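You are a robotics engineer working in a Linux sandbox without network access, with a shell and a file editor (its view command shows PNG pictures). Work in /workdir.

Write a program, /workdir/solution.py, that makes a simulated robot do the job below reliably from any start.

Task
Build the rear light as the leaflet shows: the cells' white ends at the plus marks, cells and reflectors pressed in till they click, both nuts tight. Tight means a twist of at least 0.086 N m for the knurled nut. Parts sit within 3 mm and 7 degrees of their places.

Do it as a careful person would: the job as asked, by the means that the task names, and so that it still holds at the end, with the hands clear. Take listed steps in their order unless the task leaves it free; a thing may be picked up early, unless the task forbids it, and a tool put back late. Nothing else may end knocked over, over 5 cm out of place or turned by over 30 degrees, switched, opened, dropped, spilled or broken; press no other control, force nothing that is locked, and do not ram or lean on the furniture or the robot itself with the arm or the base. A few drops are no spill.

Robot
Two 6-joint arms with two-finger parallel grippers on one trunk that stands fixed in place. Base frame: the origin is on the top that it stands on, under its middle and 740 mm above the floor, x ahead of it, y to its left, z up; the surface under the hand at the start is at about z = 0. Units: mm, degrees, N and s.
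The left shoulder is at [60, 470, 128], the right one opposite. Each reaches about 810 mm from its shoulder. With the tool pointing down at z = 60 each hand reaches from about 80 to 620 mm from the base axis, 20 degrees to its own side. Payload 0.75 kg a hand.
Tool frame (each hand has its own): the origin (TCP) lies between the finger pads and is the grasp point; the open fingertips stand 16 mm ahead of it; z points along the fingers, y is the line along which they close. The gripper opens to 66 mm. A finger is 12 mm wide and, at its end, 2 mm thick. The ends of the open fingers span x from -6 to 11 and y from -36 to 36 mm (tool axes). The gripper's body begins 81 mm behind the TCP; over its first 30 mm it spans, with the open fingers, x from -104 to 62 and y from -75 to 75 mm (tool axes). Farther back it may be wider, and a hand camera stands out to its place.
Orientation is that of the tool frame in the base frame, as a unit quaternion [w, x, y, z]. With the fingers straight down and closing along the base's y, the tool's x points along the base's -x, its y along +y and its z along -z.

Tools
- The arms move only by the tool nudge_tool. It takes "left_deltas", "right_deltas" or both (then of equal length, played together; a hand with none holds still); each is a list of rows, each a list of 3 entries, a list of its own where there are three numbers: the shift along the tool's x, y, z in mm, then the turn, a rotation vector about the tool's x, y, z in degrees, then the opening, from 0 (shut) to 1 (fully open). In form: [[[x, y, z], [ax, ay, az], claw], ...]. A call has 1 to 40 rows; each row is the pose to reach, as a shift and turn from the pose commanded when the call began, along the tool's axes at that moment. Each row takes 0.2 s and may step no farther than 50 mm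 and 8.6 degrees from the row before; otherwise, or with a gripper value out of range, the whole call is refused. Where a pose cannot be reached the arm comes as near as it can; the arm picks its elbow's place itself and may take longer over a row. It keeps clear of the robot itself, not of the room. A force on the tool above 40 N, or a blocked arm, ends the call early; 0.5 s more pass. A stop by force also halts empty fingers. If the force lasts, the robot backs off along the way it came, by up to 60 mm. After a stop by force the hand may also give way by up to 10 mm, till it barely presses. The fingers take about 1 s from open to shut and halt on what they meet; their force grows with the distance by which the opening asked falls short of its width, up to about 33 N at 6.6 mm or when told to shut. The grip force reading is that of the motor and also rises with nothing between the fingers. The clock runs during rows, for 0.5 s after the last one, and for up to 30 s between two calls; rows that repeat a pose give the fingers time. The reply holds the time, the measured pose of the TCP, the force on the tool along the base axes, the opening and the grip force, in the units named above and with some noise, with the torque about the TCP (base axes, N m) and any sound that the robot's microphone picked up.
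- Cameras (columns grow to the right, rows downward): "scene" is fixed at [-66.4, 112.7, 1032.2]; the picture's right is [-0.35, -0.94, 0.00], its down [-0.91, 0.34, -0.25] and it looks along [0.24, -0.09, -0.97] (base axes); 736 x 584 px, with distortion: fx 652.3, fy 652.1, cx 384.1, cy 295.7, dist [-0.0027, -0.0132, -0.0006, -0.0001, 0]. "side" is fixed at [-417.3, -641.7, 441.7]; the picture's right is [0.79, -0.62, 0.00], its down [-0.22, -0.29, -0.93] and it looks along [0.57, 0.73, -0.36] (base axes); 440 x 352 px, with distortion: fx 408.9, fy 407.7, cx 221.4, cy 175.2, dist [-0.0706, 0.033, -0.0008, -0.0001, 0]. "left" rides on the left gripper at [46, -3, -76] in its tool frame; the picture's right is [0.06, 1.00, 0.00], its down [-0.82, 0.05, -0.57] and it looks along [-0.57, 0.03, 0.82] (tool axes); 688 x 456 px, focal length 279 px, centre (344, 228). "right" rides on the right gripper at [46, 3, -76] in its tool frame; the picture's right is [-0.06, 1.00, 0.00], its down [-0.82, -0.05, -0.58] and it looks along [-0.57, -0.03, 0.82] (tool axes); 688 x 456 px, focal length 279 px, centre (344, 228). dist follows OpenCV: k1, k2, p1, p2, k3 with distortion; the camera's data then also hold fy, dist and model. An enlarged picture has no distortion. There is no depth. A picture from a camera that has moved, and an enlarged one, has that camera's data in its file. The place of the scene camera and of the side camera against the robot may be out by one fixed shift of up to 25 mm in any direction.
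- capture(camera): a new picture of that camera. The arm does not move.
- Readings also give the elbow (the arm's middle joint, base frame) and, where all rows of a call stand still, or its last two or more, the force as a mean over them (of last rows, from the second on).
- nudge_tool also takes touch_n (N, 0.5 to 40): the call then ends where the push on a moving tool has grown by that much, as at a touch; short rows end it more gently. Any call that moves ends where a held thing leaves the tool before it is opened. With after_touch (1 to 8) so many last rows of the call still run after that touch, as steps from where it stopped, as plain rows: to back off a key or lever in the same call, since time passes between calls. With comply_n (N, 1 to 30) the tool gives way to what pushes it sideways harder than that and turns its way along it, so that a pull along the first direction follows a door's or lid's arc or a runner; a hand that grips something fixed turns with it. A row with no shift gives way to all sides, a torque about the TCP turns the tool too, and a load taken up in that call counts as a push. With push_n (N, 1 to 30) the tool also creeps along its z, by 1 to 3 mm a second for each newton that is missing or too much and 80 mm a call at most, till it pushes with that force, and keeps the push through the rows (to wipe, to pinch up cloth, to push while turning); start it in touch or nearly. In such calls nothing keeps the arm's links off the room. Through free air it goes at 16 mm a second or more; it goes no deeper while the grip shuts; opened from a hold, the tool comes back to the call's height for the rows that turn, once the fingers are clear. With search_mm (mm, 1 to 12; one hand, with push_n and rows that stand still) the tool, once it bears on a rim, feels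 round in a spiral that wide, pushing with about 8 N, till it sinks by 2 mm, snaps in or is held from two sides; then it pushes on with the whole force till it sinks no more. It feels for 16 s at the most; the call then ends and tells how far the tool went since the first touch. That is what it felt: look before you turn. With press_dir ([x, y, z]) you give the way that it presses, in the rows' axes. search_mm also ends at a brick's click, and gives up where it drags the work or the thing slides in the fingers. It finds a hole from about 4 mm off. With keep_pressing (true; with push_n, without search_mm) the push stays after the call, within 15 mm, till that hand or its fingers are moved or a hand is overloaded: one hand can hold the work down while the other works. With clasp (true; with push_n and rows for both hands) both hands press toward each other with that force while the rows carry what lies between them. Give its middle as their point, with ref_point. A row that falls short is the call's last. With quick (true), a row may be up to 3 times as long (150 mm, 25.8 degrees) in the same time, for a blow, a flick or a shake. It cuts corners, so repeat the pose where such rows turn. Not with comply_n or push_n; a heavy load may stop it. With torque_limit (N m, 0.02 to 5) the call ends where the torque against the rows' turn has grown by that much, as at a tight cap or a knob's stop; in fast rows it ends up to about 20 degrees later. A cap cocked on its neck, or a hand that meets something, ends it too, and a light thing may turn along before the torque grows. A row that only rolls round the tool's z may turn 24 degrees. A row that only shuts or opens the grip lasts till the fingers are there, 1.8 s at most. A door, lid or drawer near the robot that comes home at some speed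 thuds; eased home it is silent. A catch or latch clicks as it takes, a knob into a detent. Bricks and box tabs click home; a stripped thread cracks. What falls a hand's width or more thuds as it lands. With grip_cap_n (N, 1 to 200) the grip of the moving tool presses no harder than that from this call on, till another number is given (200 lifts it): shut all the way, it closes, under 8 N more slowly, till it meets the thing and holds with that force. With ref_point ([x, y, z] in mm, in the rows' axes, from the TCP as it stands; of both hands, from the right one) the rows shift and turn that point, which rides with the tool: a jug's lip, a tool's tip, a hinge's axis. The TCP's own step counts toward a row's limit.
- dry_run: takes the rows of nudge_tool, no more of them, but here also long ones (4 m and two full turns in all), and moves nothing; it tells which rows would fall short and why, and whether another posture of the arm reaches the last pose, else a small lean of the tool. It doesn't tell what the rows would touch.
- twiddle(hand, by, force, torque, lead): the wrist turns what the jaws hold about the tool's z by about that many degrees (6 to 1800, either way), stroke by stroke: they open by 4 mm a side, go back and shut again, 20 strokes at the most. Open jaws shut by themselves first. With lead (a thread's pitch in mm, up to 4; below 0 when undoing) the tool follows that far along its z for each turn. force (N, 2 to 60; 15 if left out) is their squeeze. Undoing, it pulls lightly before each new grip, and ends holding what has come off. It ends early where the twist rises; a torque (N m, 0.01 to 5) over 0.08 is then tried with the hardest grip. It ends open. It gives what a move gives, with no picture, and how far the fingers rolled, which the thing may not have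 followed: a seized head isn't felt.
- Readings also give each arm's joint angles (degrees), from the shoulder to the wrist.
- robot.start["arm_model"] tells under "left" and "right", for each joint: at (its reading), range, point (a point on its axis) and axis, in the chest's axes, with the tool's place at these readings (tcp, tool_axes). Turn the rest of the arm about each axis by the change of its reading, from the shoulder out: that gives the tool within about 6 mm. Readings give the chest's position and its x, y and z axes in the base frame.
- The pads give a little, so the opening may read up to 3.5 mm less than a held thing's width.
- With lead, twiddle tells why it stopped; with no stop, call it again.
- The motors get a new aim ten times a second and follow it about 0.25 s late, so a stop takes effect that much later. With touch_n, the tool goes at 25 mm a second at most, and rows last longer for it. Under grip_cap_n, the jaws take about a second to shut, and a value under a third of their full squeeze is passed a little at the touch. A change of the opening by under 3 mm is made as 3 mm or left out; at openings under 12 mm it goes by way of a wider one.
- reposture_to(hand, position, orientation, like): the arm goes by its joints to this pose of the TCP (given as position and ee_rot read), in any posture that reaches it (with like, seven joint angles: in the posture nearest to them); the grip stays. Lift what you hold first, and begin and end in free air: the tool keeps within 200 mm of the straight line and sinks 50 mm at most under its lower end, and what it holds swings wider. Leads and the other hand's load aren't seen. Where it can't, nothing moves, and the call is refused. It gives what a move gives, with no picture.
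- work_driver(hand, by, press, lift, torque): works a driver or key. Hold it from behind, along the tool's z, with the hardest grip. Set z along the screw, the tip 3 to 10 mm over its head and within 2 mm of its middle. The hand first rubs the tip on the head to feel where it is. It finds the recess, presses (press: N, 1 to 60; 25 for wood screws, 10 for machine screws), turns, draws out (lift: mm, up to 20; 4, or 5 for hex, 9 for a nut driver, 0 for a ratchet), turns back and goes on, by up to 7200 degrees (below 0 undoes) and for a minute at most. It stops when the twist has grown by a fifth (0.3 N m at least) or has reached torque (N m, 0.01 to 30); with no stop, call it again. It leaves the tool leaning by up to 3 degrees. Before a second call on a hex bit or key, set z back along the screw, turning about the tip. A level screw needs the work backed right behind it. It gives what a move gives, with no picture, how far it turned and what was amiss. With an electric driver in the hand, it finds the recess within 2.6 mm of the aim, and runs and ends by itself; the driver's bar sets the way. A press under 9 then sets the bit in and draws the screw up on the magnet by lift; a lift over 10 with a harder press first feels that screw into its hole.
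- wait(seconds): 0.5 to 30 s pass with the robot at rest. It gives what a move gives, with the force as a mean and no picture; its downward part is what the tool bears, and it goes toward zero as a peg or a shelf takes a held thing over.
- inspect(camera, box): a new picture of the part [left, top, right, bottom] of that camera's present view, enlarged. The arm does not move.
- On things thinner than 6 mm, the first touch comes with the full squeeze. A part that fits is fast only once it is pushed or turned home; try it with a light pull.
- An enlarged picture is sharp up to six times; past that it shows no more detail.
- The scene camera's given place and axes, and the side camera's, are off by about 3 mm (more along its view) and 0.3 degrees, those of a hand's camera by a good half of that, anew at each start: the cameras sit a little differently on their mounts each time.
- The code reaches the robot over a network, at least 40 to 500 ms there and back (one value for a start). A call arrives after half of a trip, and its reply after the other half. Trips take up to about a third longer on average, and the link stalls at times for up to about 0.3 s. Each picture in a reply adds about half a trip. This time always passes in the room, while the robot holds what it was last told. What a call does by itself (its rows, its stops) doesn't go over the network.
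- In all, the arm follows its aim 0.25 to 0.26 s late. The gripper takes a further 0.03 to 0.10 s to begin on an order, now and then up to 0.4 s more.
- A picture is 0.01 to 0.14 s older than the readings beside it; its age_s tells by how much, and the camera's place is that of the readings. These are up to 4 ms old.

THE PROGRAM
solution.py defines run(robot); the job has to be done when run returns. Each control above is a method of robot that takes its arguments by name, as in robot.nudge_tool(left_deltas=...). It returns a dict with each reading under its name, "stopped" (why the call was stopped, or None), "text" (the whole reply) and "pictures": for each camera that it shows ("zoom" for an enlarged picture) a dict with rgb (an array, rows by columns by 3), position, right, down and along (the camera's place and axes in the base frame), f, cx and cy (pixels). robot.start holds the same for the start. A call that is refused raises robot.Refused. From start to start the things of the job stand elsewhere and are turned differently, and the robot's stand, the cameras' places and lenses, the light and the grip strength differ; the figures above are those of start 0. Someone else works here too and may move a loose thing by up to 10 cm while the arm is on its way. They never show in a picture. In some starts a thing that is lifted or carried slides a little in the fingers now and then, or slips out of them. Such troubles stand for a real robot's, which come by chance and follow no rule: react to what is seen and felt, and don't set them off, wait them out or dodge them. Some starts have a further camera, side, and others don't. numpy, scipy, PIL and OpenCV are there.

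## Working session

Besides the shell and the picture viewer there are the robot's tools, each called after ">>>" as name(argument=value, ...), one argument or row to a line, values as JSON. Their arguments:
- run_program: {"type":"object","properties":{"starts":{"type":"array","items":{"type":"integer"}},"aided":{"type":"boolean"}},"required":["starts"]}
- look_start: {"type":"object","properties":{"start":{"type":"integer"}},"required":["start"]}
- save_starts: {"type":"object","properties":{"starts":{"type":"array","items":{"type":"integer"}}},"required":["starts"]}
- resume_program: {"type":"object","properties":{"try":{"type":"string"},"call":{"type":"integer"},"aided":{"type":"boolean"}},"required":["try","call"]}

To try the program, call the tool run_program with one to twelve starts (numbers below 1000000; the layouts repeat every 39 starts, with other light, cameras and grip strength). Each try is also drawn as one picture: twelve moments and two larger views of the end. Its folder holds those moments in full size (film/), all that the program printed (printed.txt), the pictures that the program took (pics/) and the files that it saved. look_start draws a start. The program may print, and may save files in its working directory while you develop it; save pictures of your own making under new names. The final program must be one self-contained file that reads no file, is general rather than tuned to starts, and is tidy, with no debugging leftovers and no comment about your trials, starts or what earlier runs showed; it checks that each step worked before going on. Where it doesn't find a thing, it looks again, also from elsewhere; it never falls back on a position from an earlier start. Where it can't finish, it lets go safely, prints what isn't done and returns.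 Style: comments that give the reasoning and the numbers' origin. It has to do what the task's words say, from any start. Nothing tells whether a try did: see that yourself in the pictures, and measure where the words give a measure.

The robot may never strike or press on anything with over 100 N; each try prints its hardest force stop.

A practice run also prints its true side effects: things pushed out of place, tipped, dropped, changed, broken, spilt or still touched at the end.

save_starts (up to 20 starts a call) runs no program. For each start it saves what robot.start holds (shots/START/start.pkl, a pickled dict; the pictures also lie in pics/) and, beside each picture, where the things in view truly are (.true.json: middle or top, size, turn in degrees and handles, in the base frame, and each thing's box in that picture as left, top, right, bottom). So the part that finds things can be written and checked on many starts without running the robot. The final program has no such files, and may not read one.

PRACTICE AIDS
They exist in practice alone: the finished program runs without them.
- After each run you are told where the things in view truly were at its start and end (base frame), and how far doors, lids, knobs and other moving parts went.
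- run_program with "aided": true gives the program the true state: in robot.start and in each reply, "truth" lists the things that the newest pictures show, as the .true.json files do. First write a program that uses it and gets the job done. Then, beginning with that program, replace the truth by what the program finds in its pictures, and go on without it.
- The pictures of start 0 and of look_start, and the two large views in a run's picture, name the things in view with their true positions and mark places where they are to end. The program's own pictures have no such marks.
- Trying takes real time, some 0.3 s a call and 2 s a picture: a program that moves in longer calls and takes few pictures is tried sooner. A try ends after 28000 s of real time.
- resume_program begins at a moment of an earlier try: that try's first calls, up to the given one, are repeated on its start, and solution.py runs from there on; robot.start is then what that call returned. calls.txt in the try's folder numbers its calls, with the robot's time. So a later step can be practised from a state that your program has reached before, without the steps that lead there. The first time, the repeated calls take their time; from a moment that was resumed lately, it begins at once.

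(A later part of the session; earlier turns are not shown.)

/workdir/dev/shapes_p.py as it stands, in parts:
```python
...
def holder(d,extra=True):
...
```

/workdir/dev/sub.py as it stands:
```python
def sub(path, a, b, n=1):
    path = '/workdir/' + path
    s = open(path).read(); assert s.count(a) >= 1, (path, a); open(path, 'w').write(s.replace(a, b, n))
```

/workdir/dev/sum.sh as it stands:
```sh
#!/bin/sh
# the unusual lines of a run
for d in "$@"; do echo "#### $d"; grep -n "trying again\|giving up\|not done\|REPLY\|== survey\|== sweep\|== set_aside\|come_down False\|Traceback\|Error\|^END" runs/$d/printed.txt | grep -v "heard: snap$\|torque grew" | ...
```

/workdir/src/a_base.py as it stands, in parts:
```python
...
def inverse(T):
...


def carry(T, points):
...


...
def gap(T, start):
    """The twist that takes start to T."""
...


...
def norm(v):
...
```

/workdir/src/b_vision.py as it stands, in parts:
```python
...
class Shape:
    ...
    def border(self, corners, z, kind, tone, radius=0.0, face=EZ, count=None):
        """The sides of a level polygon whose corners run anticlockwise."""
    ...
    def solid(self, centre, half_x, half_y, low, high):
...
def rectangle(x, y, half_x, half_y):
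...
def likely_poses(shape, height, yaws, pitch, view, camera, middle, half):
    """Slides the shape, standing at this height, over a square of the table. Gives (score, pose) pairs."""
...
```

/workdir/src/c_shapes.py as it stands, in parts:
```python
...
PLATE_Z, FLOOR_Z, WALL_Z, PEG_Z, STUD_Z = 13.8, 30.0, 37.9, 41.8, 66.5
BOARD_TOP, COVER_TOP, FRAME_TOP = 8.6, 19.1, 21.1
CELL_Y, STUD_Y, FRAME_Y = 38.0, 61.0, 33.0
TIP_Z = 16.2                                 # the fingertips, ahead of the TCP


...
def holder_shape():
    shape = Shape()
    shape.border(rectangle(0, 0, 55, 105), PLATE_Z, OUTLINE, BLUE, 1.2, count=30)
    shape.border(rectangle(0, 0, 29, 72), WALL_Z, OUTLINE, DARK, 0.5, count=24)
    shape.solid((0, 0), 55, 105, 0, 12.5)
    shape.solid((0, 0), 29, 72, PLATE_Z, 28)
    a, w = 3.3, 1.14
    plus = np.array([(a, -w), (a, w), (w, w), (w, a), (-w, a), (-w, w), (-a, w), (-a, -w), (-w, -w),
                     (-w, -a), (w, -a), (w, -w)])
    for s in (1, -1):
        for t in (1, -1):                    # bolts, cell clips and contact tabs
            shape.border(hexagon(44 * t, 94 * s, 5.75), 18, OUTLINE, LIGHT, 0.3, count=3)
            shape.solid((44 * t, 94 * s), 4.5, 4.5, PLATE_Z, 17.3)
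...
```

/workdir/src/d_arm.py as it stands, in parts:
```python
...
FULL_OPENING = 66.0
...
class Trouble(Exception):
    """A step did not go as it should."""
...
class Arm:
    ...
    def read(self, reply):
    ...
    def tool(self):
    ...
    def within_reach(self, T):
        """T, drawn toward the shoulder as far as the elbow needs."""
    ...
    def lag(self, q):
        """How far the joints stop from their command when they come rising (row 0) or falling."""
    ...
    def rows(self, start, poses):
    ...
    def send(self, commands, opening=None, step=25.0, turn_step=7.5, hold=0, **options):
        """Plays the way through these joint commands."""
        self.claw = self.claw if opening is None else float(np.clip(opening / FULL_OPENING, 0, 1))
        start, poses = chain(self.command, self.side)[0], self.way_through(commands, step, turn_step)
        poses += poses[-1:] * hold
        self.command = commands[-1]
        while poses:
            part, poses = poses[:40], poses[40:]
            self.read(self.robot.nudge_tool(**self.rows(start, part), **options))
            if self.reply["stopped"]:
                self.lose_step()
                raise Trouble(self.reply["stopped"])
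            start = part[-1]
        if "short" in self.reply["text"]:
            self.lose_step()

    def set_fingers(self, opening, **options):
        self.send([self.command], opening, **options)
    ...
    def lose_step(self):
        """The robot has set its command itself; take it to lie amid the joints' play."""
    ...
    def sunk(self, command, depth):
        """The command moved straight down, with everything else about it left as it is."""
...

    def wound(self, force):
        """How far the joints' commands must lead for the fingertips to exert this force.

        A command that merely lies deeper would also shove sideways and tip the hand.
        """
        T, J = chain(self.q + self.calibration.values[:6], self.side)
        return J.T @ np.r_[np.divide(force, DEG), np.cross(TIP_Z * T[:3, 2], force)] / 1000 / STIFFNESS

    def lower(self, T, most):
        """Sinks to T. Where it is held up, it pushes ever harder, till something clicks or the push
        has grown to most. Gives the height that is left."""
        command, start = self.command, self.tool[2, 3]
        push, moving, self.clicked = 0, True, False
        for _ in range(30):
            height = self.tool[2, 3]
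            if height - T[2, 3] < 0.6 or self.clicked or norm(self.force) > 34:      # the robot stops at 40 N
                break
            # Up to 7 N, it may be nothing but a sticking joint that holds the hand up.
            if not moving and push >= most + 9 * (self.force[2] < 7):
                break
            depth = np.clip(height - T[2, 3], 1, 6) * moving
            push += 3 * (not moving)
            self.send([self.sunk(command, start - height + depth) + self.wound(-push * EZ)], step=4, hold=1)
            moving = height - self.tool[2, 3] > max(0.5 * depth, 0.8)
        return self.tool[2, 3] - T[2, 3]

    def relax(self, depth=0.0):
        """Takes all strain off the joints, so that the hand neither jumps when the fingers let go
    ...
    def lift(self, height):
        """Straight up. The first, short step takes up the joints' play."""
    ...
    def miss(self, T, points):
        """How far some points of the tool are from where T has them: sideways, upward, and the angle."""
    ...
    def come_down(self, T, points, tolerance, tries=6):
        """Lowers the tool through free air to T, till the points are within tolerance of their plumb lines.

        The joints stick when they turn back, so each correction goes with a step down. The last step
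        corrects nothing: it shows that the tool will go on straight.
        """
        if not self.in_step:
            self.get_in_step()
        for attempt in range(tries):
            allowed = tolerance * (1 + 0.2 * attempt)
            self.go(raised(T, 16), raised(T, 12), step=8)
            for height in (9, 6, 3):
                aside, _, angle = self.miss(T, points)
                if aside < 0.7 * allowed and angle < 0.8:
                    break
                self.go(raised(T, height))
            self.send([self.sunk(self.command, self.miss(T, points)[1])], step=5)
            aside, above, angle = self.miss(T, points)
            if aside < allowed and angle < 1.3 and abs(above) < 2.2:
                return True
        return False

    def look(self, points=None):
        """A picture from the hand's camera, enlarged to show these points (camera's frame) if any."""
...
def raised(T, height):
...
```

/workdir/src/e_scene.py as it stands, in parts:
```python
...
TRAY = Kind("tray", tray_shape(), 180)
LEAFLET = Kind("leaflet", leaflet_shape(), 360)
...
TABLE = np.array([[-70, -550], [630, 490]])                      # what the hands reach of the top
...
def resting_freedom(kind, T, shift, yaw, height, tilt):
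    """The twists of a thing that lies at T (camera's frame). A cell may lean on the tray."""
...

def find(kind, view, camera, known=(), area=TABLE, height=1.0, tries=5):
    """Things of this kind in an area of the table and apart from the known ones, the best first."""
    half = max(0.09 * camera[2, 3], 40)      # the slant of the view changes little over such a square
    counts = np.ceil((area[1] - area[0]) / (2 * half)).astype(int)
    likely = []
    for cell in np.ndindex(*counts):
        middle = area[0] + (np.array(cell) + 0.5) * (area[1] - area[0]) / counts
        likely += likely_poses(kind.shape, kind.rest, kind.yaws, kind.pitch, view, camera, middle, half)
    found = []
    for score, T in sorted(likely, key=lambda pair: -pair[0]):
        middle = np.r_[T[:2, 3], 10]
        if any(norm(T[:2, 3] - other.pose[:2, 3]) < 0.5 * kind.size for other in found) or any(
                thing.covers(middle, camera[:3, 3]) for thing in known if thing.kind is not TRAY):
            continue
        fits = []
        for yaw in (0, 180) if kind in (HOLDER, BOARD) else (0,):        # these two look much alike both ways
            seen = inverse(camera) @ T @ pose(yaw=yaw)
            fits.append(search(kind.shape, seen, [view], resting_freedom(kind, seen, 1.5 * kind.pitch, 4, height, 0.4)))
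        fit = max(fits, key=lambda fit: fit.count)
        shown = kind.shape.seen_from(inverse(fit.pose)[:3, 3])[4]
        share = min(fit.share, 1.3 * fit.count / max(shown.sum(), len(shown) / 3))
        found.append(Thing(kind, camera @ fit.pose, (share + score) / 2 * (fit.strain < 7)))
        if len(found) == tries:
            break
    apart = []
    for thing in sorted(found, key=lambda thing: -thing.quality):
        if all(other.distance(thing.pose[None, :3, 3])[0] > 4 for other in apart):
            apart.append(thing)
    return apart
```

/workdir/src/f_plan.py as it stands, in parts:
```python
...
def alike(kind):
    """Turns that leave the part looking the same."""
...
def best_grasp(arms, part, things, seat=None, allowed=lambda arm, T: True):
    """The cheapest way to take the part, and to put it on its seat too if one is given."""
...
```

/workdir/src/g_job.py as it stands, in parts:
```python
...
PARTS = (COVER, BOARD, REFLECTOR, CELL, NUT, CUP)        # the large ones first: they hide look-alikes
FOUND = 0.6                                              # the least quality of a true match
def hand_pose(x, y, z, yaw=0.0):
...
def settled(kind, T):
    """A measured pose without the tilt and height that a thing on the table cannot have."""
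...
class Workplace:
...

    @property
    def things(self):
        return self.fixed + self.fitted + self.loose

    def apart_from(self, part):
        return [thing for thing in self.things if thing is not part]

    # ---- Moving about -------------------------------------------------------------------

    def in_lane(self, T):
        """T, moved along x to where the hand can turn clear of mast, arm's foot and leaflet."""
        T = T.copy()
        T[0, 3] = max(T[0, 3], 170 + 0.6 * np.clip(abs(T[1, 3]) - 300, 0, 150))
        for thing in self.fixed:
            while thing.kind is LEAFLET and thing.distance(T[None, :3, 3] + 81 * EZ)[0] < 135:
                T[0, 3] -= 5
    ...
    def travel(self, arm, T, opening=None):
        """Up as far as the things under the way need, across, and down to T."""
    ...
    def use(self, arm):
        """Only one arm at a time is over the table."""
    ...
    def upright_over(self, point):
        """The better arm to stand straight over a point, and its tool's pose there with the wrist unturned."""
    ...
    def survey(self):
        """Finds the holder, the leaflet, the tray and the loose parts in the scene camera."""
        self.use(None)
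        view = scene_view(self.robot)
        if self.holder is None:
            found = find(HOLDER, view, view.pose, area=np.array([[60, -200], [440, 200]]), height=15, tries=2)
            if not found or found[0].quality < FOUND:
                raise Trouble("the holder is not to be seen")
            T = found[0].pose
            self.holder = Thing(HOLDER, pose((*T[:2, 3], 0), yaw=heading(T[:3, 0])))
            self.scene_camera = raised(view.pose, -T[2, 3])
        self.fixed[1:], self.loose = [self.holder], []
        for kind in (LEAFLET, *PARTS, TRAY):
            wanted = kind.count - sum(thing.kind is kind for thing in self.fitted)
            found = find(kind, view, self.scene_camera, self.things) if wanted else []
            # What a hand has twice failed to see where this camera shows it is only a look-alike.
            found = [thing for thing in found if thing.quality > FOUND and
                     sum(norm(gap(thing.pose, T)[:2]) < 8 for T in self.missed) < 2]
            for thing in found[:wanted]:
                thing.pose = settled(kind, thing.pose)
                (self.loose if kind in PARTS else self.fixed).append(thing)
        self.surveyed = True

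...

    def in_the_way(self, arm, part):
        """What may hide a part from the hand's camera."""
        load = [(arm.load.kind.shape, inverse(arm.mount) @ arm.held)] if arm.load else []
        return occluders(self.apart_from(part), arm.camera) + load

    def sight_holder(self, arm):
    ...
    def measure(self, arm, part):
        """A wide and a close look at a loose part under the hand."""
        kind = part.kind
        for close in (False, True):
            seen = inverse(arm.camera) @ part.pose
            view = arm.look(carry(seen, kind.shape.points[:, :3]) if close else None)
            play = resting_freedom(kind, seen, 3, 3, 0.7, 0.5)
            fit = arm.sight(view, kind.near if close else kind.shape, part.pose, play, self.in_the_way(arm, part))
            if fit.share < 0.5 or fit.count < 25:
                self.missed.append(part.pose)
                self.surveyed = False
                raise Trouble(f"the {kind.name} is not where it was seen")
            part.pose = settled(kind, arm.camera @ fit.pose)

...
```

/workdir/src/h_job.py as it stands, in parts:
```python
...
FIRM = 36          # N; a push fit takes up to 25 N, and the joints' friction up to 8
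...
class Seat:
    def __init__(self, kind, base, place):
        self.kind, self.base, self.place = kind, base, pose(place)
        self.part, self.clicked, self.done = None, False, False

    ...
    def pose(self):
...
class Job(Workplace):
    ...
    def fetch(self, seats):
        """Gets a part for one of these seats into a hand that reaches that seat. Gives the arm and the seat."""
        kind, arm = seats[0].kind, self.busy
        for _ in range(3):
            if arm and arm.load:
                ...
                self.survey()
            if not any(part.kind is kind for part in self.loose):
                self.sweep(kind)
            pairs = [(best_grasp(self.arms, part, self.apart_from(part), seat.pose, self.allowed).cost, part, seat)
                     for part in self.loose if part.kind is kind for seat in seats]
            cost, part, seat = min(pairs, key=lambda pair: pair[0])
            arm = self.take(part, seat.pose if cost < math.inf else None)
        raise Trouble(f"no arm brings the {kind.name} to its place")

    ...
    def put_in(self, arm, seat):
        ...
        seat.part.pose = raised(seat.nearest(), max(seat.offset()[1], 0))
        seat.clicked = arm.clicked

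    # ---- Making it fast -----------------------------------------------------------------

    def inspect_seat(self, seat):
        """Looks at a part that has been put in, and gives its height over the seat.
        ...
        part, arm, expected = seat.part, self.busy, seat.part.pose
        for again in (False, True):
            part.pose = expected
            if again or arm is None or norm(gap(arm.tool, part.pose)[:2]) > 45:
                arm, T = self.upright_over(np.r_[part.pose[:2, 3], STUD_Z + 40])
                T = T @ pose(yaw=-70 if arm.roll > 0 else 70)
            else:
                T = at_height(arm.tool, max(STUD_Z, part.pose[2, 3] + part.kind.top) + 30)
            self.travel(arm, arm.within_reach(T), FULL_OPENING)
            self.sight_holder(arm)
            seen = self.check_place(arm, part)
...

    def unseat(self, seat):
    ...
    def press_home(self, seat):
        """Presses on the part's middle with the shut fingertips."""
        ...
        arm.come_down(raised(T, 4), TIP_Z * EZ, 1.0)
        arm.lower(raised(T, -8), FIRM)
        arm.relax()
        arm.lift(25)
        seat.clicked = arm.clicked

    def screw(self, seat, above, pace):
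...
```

```bash
cd /workdir && cat > /tmp/e1.py <<'EOF'
exec(open('dev/sub.py').read())
# --- arm: every move gives way under 30 N
sub('src/d_arm.py', '''        """Plays the way through these joint commands."""
''', '''        """Plays the way through these joint commands. The hand gives way to side loads of 30 N, well under
        the robot's stop, and in this mode it also follows the rows most closely."""
''')
sub('src/d_arm.py', "self.read(self.robot.nudge_tool(**self.rows(start, part), **options))", "self.read(self.robot.nudge_tool(**self.rows(start, part), comply_n=30, **options))")
sub('src/d_arm.py', '''        if "short" in self.reply["text"]:
            self.lose_step()
''', '''        if "short" in self.reply["text"]:
            self.lose_step()
        self.in_step &= norm(self.force) < 25        # beyond that it may have given way
''')
sub('src/d_arm.py', '''    def wound(self, force):''', '''    def braced(self):
        """The command with the shoulder's play taken up. A slack shoulder yields to the first touch,
        and the elbow then shoves the hand sideways."""
        command = self.command.copy()
        command[1] = max(command[1], self.q[1] - self.lag(self.q)[0, 1] - 0.3)
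        return command

    def wound(self, force):''')
sub('src/d_arm.py', "self.send([self.sunk(self.command, self.miss(T, points)[1])], step=5)", "self.send([self.sunk(self.braced(), self.miss(T, points)[1])], step=5)")
sub('src/d_arm.py', "command, start = self.command, self.tool[2, 3]", "command, start = self.braced(), self.tool[2, 3]")

# --- finding at other levels
sub('src/e_scene.py', '''def find(kind, view, camera, known=(), area=TABLE, height=1.0, tries=5):
    """Things of this kind in an area of the table and apart from the known ones, the best first."""''',
'''def find(kind, view, camera, known=(), area=TABLE, level=0.0, height=1.0, tries=5):
    """Things of this kind that lie in an area, at a level give or take height, and apart from the known
    ones. The best come first."""''')
sub('src/e_scene.py', "likely_poses(kind.shape, kind.rest, kind.yaws", "likely_poses(kind.shape, level + kind.rest, kind.yaws")
sub('src/e_scene.py', "middle = np.r_[T[:2, 3], 10]", "middle = np.r_[T[:2, 3], level + 10]")
sub('src/e_scene.py', "resting_freedom(kind, seen, 1.5 * kind.pitch, 4, height, 0.4)))", "resting_freedom(kind, seen, 1.5 * kind.pitch, 4, height, tilt)))")
sub('src/e_scene.py', "    likely = []\n", "    likely, tilt = [], 5 if level else 0.4   # off the table a thing may lie askew\n")

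sub('src/g_job.py', '''    # ---- Moving about''', '''    def on_holder(self, part):
        return (np.abs(carry(inverse(self.holder.pose), part.pose[:3, 3])[:2]) < PLATE).all()

    # ---- Moving about''')
sub('src/c_shapes.py', "CELL_Y, STUD_Y, FRAME_Y = 38.0, 61.0, 33.0\n", "CELL_Y, STUD_Y, FRAME_Y = 38.0, 61.0, 33.0\nPLATE = (55, 105)                            # half the width and the length of the holder's plate\n")
sub('src/c_shapes.py', "shape.border(rectangle(0, 0, 55, 105), PLATE_Z", "shape.border(rectangle(0, 0, *PLATE), PLATE_Z")
sub('src/c_shapes.py', "shape.solid((0, 0), 55, 105, 0, 12.5)", "shape.solid((0, 0), *PLATE, 0, 12.5)")
s = open('src/g_job.py').read()
a = s.index("        self.fixed[1:], self.loose = [self.holder], []")
b = s.index("    def in_the_way(self, arm, part):")
s = s[:a] + '''        # What lies askew on the holder is known from a hand's camera; this one would not make it out.
        self.fixed[1:], self.loose = [self.holder], list(filter(self.on_holder, self.loose))
        for kind in (LEAFLET, *PARTS, TRAY):
            wanted = kind.count - sum(thing.kind is kind for thing in self.things)
            if wanted:
                self.note(find(kind, view, self.scene_camera, self.things), wanted)
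        self.surveyed = True

    def note(self, found, wanted=1):
        """Takes the best matches for things, and tells whether there were any."""
        # What a hand has twice failed to see from near is only a look-alike.
        found = [thing for thing in found if thing.quality > FOUND and
                 sum(norm(gap(thing.pose, T)[:2]) < 8 for T in self.missed) < 2]
        for thing in found[:wanted]:
            thing.pose = settled(thing.kind, thing.pose)
            (self.loose if thing.kind in PARTS else self.fixed).append(thing)
        return bool(found)

    def sweep(self, kind):
        """Looks for a part with the hands' cameras: round the mast, which hides it from the scene camera,
        over the rest of the table, and on the holder, where it may have fallen."""
        for (x, yaw), y in itertools.product(((190, 180), (240, 0), (400, 0)), (40, 220, 400, -40, -220, -400)):
            arm = self.arms[y < 0]
            self.use(arm)
            self.travel(arm, arm.within_reach(self.in_lane(hand_pose(x, y, 170, yaw))), FULL_OPENING)
            middle = carry(arm.camera, [0, -60, 250])[:2]
            if self.note(find(kind, arm.look(), arm.camera, self.things, np.array([middle - 120, middle + 120]))):
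                return
        middle, levels = self.holder.pose[:2, 3], (PLATE_Z, FLOOR_Z + 3, WALL_Z + 3, WALL_Z + COVER_TOP)
        for yaw in (0, 180):
            arm, T = self.upright_over(np.r_[middle, 150])
            self.travel(arm, arm.within_reach(T @ pose(yaw=yaw - 90)), FULL_OPENING)
            self.sight_holder(arm)
            view, known = arm.look(), [thing for thing in self.fitted if thing.kind is kind]
            found = [thing for level in levels for thing in
                     find(kind, view, arm.camera, known, np.array([middle - 115, middle + 115]), level, 3)]
            if self.note(sorted(filter(self.on_holder, found), key=lambda thing: -thing.quality)):
                return
        raise Trouble(f"no {kind.name} is to be seen")

''' + s[b:]
open('src/g_job.py', 'w').write(s)
sub('src/g_job.py', '''                self.missed.append(part.pose)
                self.surveyed = False
''', '''                self.missed.append(part.pose)
                self.loose.remove(part)
                self.surveyed = False
''')
sub('src/g_job.py', "play = resting_freedom(kind, seen, 3, 3, 0.7, 0.5)", "play = resting_freedom(kind, seen, 3, 3, *((2, 3) if self.on_holder(part) else (0.7, 0.5)))")

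# --- job
sub('src/h_job.py', '''            if not any(part.kind is kind for part in self.loose):
                self.sweep(kind)
            pairs = [(best_grasp(self.arms, part, self.apart_from(part), seat.pose, self.allowed).cost, part, seat)
                     for part in self.loose if part.kind is kind for seat in seats]
''', '''            if not any(part.kind is kind for part in self.loose):
                self.sweep(kind)
            parts = [part for part in self.loose if part.kind is kind]
            parts = list(filter(self.on_holder, parts)) or parts         # one that lies there is in the way
            pairs = [(best_grasp(self.arms, part, self.apart_from(part), seat.pose, self.allowed).cost, part, seat)
                     for part in parts for seat in seats]
''')
sub('src/h_job.py', "self.part, self.clicked, self.done = None, False, False", "self.part, self.pushes, self.clicked, self.done = None, 0, False, False")
sub('src/h_job.py', "        seat.clicked = arm.clicked\n\n    # ---- Making it fast", "        seat.pushes, seat.clicked = 0, arm.clicked\n\n    # ---- Making it fast")
sub('src/h_job.py', '''        arm.lower(raised(T, -8), FIRM)
        arm.relax()
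        arm.lift(25)
        seat.clicked = arm.clicked
''', '''        seat.pushes += 1
        try:
            arm.lower(raised(T, -8), FIRM)
            arm.relax()
            arm.lift(25)
        finally:
            seat.clicked = arm.clicked
''')
sub('src/h_job.py', '''        for again in (False, True):
            if not seat.clicked:
                if again:
                    self.inspect_seat(seat)
                self.press_home(seat)
        if not seat.clicked:
            self.unseat(seat)
            raise Trouble(f"the {seat.kind.name} does not click")
''', '''        while not seat.clicked:
            if seat.pushes == 2:
                self.unseat(seat)
                raise Trouble(f"the {seat.kind.name} does not click")
            self.press_home(seat)
            if not seat.clicked:
                self.inspect_seat(seat)
''')
EOF
python3 /tmp/e1.py && ./b.sh dev/dbg.py && grep -n "^def likely_poses" -A45 src/b_vision.py
```

```text
311:def likely_poses(shape, height, yaws, pitch, view, camera, middle, half):
312-    """Slides the shape, standing at this height, over a square of the table. Gives (score, pose) pairs."""
313-    size = np.linalg.norm(shape.points[:, :2], axis=1).max()
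314-    centre = np.array([*middle, (shape.points[:, 2].max() + shape.points[:, 2].min()) / 2 + height])
315-    flat, shown = from_above(view, camera, centre, half + 1.2 * size + 20, pitch)
316-    if not shown.any():
317-        return []
318-    gx, gy = (g * shown[..., None] for g in gradients(flat.rgb, 2.0))
319-    n, maps, scores = math.ceil(half / pitch), {}, []
320-    for yaw in yaws:
321-        T = inverse(flat.pose) @ pose((*middle, height), yaw=yaw)
322-        _, pixels, normals, tones, _ = visible_edges(shape, T, flat)
323-        every = max(1, len(pixels) // 60)
324-        pixels = np.clip(np.round(pixels[::every]), n, len(shown) - n - 1).astype(int)
325-        total = np.zeros((2 * n + 1, 2 * n + 1), np.float32)
326-        for (x, y), normal, tone in zip(pixels, normals[::every], tones[::every]):
327-            key = tone, round(heading(normal) / 22.5) % 16
328-            if key not in maps:
329-                maps[key] = likeness(gx * math.cos(key[1] * 22.5 * DEG) + gy * math.sin(key[1] * 22.5 * DEG), tone)
330-            total += maps[key][y - n:y + n + 1, x - n:x + n + 1]
331-        scores.append(total / max(len(pixels), 1))
332-    best, turned = np.max(scores, 0), np.argmax(scores, 0)
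333-    peaks = (best == cv2.dilate(best, np.ones((7, 7)))) & (best > 0.15)
334-    return [(best[i, j], pose((middle[0] + (j - n) * pitch, middle[1] - (i - n) * pitch, height), yaw=yaws[turned[i, j]]))
335-            for i, j in zip(*np.nonzero(peaks))]
```

>>> run_program(
  starts=[55],
  aided=true,
)

```text
start 55: the program ran to its end; ended at 1290 s after 919 calls; force stops 0; side effects: none; picture: runs/033_start55/film.png
truly, at the start (base frame, mm): diode board middle [421.0, -77.0, 7.0], turned -156.0 degrees; mirror cup middle [233.0, -42.0, 5.0], turned 125.0 degrees; light cover middle [347.0, -212.0, 11.0], turned 165.0 degrees; battery cell middle [171.0, 202.0, 7.0], turned 13.0 degrees; prism reflector middle [311.0, -297.0, 5.0], turned -95.0 degrees; knurled nut middle [197.0, -181.0, 6.0], turned 104.0 degrees; battery cell middle [407.0, 52.0, 7.0], turned 121.0 degrees; prism reflector middle [328.0, -431.0, 5.0], turned 178.0 degrees; knurled nut middle [75.0, -214.0, 6.0], turned 58.0 degrees; rear light leaflet middle [597.0, -25.0, 133.0], turned -99.0 degrees
truly, at the end (base frame, mm): diode board middle [309.0, -40.0, 37.0], turned -90.0 degrees; mirror cup middle [309.0, -40.0, 44.0], turned 126.0 degrees; light cover middle [310.0, -41.0, 49.0], turned -90.0 degrees; battery cell middle [310.0, -2.0, 39.0], turned -90.0 degrees; prism reflector middle [310.0, -8.0, 62.0], turned -90.0 degrees; knurled nut middle [310.0, -101.0, 63.0], turned 119.0 degrees; battery cell middle [311.0, -78.0, 40.0], turned -89.0 degrees; prism reflector middle [310.0, -73.0, 62.0], turned -90.0 degrees; knurled nut middle [310.0, 21.0, 63.0], turned 15.0 degrees; scrap tray middle [265.0, 850.0, 15.0], turned -90.0 degrees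; rusty sprocket middle [400.0, 870.0, 6.0], turned -80.0 degrees
n 31 strain 0.3 moved [ 0.09  0.03 -0.07  0.    0.01  0.01]
   come_down True calls 8 miss [0.37 1.23 0.17]
   [123] check_hand reflector share 0.97 n 58 strain 0.2 moved [-0.1   0.    0.07 -0.06 -0.04 -0.05]
   [124] check_cover cover share 0.83 n 75 strain 0.7 moved [ 0.09 -0.2   0.22 -0.01  0.02 -0.03]
   come_down True calls 15 miss [0.29 1.41 0.36]
   [125] check_hand reflector share 0.95 n 57 strain 0.0 moved [-0.01 -0.    0.01 -0.02  0.02 -0.01]
   [126] check_cover cover share 0.84 n 76 strain 0.2 moved [-0.09 -0.06 -0.03  0.    0.   -0.01]
   come_down True calls 9 miss [ 0.21 -0.34  0.05]
   [127] check_hand reflector share 0.97 n 58 strain 0.3 moved [ 0.   -0.02 -0.14  0.4  -0.27 -0.1 ]
   [128] check_cover cover share 0.84 n 79 strain 0.3 moved [ 0.18  0.01 -0.01 -0.02 -0.01  0.01]
      lower d 4.8 push 0: part [ 1.9  32.32 57.96] tilt [-0.3   0.18] yaw 179.8 F [ 2.5  6.  10.1] open 43.0
      lower d 0.0 push 3: part [ 1.8  32.32 57.87] tilt [-0.29  0.19] yaw 179.8 F [ 4.2  7.5 10.9] open 43.0
      lower d 0.0 push 6: part [ 1.69 32.01 57.86] tilt [-0.27  0.22] yaw 179.8 F [-3.9 -6.3  8.7] open 43.0
== make_fast reflector[309. -20.] | call 897 t 1257.9 real 994
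== inspect_seat reflector[309. -20.] | call 897 t 1257.9 real 995
   [129] sight_holder holder share 0.66 n 65 strain 0.5 moved [-0.15 -0.01 -0.14  0.02 -0.02  0.01]
   [130] check_place reflector share 0.93 n 82 strain 0.6 moved [-0.39  0.02  0.35  0.18 -0.35  0.28]
   seat [  0.8   32.54  57.37   0.     0.15 179.42] offset [0.41 0.8  0.49] ([311.0, -8.0, 63.0], -91.0, 0)
== press_home reflector[309. -20.] | call 900 t 1259.5 real 997
   come_down True calls 5 miss [ 0.47 -0.52  0.41]
      lower d 6.0 push 0: tips [ 3.19 36.4  67.55] tilt [-0.43 -0.12] yaw 61.1 F [ 4.6 10.7 13.2] open 0.0
      lower d 6.0 push 0: tips [ 3.32 36.43 67.55] tilt [-0.53 -0.29] yaw 61.2 F [ 3.6  7.7 14.8] open 0.0
      lower d 0.0 push 3: tips [ 3.22 36.43 67.55] tilt [-0.52 -0.29] yaw 61.2 F [ 1.1  1.8 10.9] open 0.0
      lower d 0.0 push 6: tips [ 3.07 36.36 67.48] tilt [-0.34 -0.38] yaw 61.1 F [ 5.1  9.8 15.6] open 0.0
      lower d 0.0 push 9: tips [ 2.93 36.13 67.51] tilt [-0.23 -0.19] yaw 61.1 F [-4.1 -9.4 12.2] open 0.0
      lower d 0.0 push 12: tips [ 2.72 36.01 67.31] tilt [-0.22 -0.16] yaw 61.1 F [ 2.3  5.2 19.6] open 0.0
   t 1277.3 call 914 REPLY heard: snap
      lower d 0.0 push 15: tips [ 3.15 35.78 66.77] tilt [-0.27 -0.24] yaw 61.1 F [ 5.8 11.1 24. ] open 0.0
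END calls 919 real 1019
```

```bash
cd /workdir && dev/sum.sh 033_start55; grep -n "come_down\|== \|stroke\|turned" runs/033_start55/printed.txt | cut -c1-150 | head -120
```

```text
#### 033_start55
1:== survey  | call 6 t 14.0 real 7
141:the cover does not go in; trying again
160:the cover does not go in; trying again
176:the cover does not go in; trying again
195:the cover does not go in; trying again
214:the cover does not go in; trying again
446:END calls 919 real 1019
1:== survey  | call 6 t 14.0 real 7
3:== step  | call 16 t 14.0 real 26
4:== take diode board[419. -89.] | call 16 t 14.0 real 26
5:== calibrate right | call 16 t 14.0 real 26
14:   come_down True calls 2 miss [0.36 0.05 0.15]
20:== put_in right diode board[309. -52.] | call 43 t 74.7 real 64
23:   come_down True calls 5 miss [ 0.32 -0.29  0.24]
25:   come_down True calls 5 miss [0.43 0.72 0.26]
33:== make_fast diode board[309. -52.] | call 69 t 103.0 real 90
34:== inspect_seat diode board[309. -52.] | call 69 t 103.0 real 90
38:== step  | call 74 t 106.1 real 93
39:== take mirror cup[232. -54.] | call 74 t 106.1 real 94
42:   come_down True calls 2 miss [0.84 0.43 0.23]
47:== put_in right mirror cup[309. -52.] | call 88 t 124.1 real 107
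50:   come_down True calls 12 miss [ 0.61 -0.16  0.21]
57:== make_fast mirror cup[309. -52.] | call 114 t 153.2 real 137
58:== inspect_seat mirror cup[309. -52.] | call 114 t 153.2 real 137
62:== step  | call 119 t 155.7 real 140
63:== take cell[405.  40.] | call 119 t 155.7 real 148
64:== calibrate left | call 121 t 172.5 real 156
73:   come_down True calls 2 miss [0.45 2.02 0.33]
79:== put_in left cell[309. -90.] | call 150 t 227.7 real 193
82:   come_down True calls 11 miss [0.65 0.88 0.5 ]
87:== make_fast cell[309. -90.] | call 172 t 259.9 real 222
88:== inspect_seat cell[309. -90.] | call 172 t 259.9 real 222
92:== step  | call 177 t 262.7 real 225
93:== take cell[169. 189.] | call 177 t 262.7 real 225
96:   come_down True calls 2 miss [0.38 0.35 0.26]
102:== put_in left cell[309. -14.] | call 191 t 282.7 real 240
105:   come_down True calls 8 miss [ 0.4  -1.37  0.36]
112:== make_fast cell[309. -14.] | call 212 t 309.2 real 264
113:== inspect_seat cell[309. -14.] | call 212 t 309.2 real 264
117:== step  | call 218 t 312.9 real 268
118:== take cover[ 345. -225.] | call 218 t 312.9 real 268
121:   come_down True calls 4 miss [0.49 0.15 0.21]
128:== put_in right cover[309. -52.] | call 235 t 343.0 real 288
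131:   come_down True calls 10 miss [0.57 1.12 0.13]
142:== recover  | call 259 t 370.4 real 311
143:== step  | call 262 t 375.4 real 315
144:== put_in right cover[309. -52.] | call 262 t 375.4 real 316
147:   come_down True calls 13 miss [0.57 1.07 0.17]
149:   come_down True calls 5 miss [0.42 0.19 0.13]
151:   come_down True calls 15 miss [0.33 0.16 0.11]
161:== recover  | call 309 t 426.0 real 357
162:== step  | call 312 t 431.0 real 362
163:== put_in right cover[309. -52.] | call 312 t 431.0 real 362
166:   come_down True calls 5 miss [0.32 0.41 0.11]
177:== recover  | call 330 t 447.6 real 377
178:== step  | call 333 t 452.7 real 381
179:== put_in right cover[309. -52.] | call 333 t 452.7 real 381
182:   come_down True calls 14 miss [0.38 0.22 0.39]
184:   come_down True calls 5 miss [ 0.32 -0.6   0.19]
186:   come_down True calls 5 miss [0.44 1.15 0.44]
196:== recover  | call 372 t 492.0 real 414
197:== step  | call 375 t 497.1 real 420
198:== put_in right cover[309. -52.] | call 375 t 497.1 real 420
201:   come_down True calls 12 miss [ 0.46 -0.46  0.09]
203:   come_down True calls 19 miss [0.42 1.29 0.14]
205:   come_down True calls 10 miss [0.39 0.01 0.21]
215:== recover  | call 430 t 554.7 real 464
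216:== step  | call 433 t 559.8 real 468
217:== put_in right cover[309. -52.] | call 433 t 559.8 real 468
220:   come_down True calls 5 miss [0.48 0.12 0.3 ]
222:   come_down True calls 6 miss [ 0.41 -0.25  0.26]
224:   come_down True calls 20 miss [0.57 0.25 0.26]
234:== make_fast cover[309. -52.] | call 483 t 613.3 real 507
235:== inspect_seat cover[309. -52.] | call 483 t 613.3 real 507
239:== step  | call 488 t 616.3 real 510
240:== take knurled nut[ 195. -193.] | call 488 t 616.3 real 510
243:   come_down True calls 2 miss [ 0.76 -0.74  0.33]
248:== put_in right knurled nut[ 309. -113.] | call 501 t 633.9 real 521
251:   come_down True calls 15 miss [0.34 1.34 0.61]
253:   come_down True calls 5 miss [0.35 0.06 0.22]
255:   come_down True calls 12 miss [0.15 0.4  0.29]
261:== make_fast knurled nut[ 309. -113.] | call 548 t 686.2 real 560
262:== inspect_seat knurled nut[ 309. -113.] | call 548 t 686.2 real 560
266:== tighten knurled nut[ 309. -113.] | call 551 t 687.5 real 562
267:== screw knurled nut[ 309. -113.] | call 551 t 687.5 real 562
268:   come_down True calls 2 miss [0.22 0.3  0.79]
271:      stroke 0 roll 149.5 open 16.3 [  1.4  -61.94  65.16] Mz 0.05 [ 0.5  0.4 -0.5]
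272:      stroke 1 roll 149.4 open 16.1 [  1.39 -62.04  64.88] Mz 0.05 [-0.9 -2.7 -0.4]
273:      stroke 2 roll 149.6 open 16.3 [  1.2  -63.21  64.61] Mz 0.07 [ 2.2  1.9 -0.3]
274:      stroke 3 roll 149.6 open 16.3 [  1.32 -62.35  64.51] Mz 0.04 [ 0.6  0.5 -0.6]
275:   turned inf
276:== inspect_seat knurled nut[ 309. -113.] | call 574 t 741.1 real 593
280:== screw knurled nut[ 309. -113.] | call 577 t 742.5 real 595
281:   come_down True calls 2 miss [0.69 1.25 0.49]
284:      stroke 0 roll 149.8 open 16.1 [  1.25 -61.98  63.05] Mz 0.01 [ 0.4  0.4 -0.3]
285:      stroke 1 roll 149.6 open 16.3 [  1.27 -62.85  62.36] Mz 0.07 [-0.2 -2.  -0.5]
286:      stroke 2 roll 149.6 open 16.1 [  1.09 -62.55  61.88] Mz 0.1 [ 1.  -0.7 -0.6]
288:      stroke 3 roll -67.1 open 16.3 [ -0.14 -59.46  61.81] Mz -0.19 [-1.2 -1.1 -0.2]
289:   turned 982.9
290:== inspect_seat knurled nut[ 309. -113.] | call 603 t 833.2 real 675
294:== screw knurled nut[ 309. -113.] | call 607 t 834.8 real 677
295:   come_down True calls 6 miss [0.66 1.53 0.56]
299:      stroke 0 roll -136.9 open 16.1 [  0.34 -61.53  61.66] Mz -0.17 [-1.8 -1.1 -0.6]
300:   turned 13.099999999999994
301:== inspect_seat knurled nut[ 309. -113.] | call 622 t 857.5 real 691
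305:== step  | call 626 t 859.7 real 694
306:== take knurled nut[  74. -226.] | call 626 t 859.7 real 694
309:   come_down True calls 5 miss [0.81 0.64 0.75]
314:== put_in right knurled nut[308.   9.] | call 642 t 881.6 real 707
317:   come_down True calls 4 miss [ 0.28 -1.17  0.12]
319:   come_down True calls 6 miss [0.46 0.42 0.3 ]
321:   come_down True calls 19 miss [0.77 1.83 0.42]
327:== make_fast knurled nut[308.   9.] | call 686 t 934.0 real 746
328:== inspect_seat knurled nut[308.   9.] | call 686 t 934.0 real 746
332:== tighten knurled nut[308.   9.] | call 690 t 936.1 real 748
333:== screw knurled nut[308.   9.] | call 690 t 936.1 real 748
334:   come_down True calls 6 miss [0.82 0.09 0.08]
339:      stroke 0 roll 149.3 open 16.1 [ 1.13 59.43 62.04] Mz 0.05 [3.3 7.  2.1]
340:      stroke 1 roll 149.4 open 16.3 [ 1.15 59.79 61.11] Mz 0.07 [ 2.6  5.3 -0.4]
341:      stroke 2 roll 149.7 open 16.1 [ 1.04 59.78 60.73] Mz 0.04 [-1.  -4.3 -1.2]
342:      stroke 3 roll 149.5 open 16.1 [ 1.09 59.29 60.62] Mz 0.03 [ 8.1 15.6  4.8]
343:   turned inf
344:== inspect_seat knurled nut[308.   9.] | call 719 t 996.2 real 785
348:== screw knurled nut[308.   9.] | call 723 t 997.8 real 787
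349:   come_down True calls 8 miss [ 0.86 -0.22  0.21]
352:      stroke 0 roll 149.6 open 16.3 [ 0.88 60.1  62.59] Mz 0.02 [-1.6 -5.3  0.1]
353:      stroke 1 roll 149.7 open 16.1 [ 1.34 59.67 62.21] Mz 0.0 [ 5.9 12.7  3.6]
```

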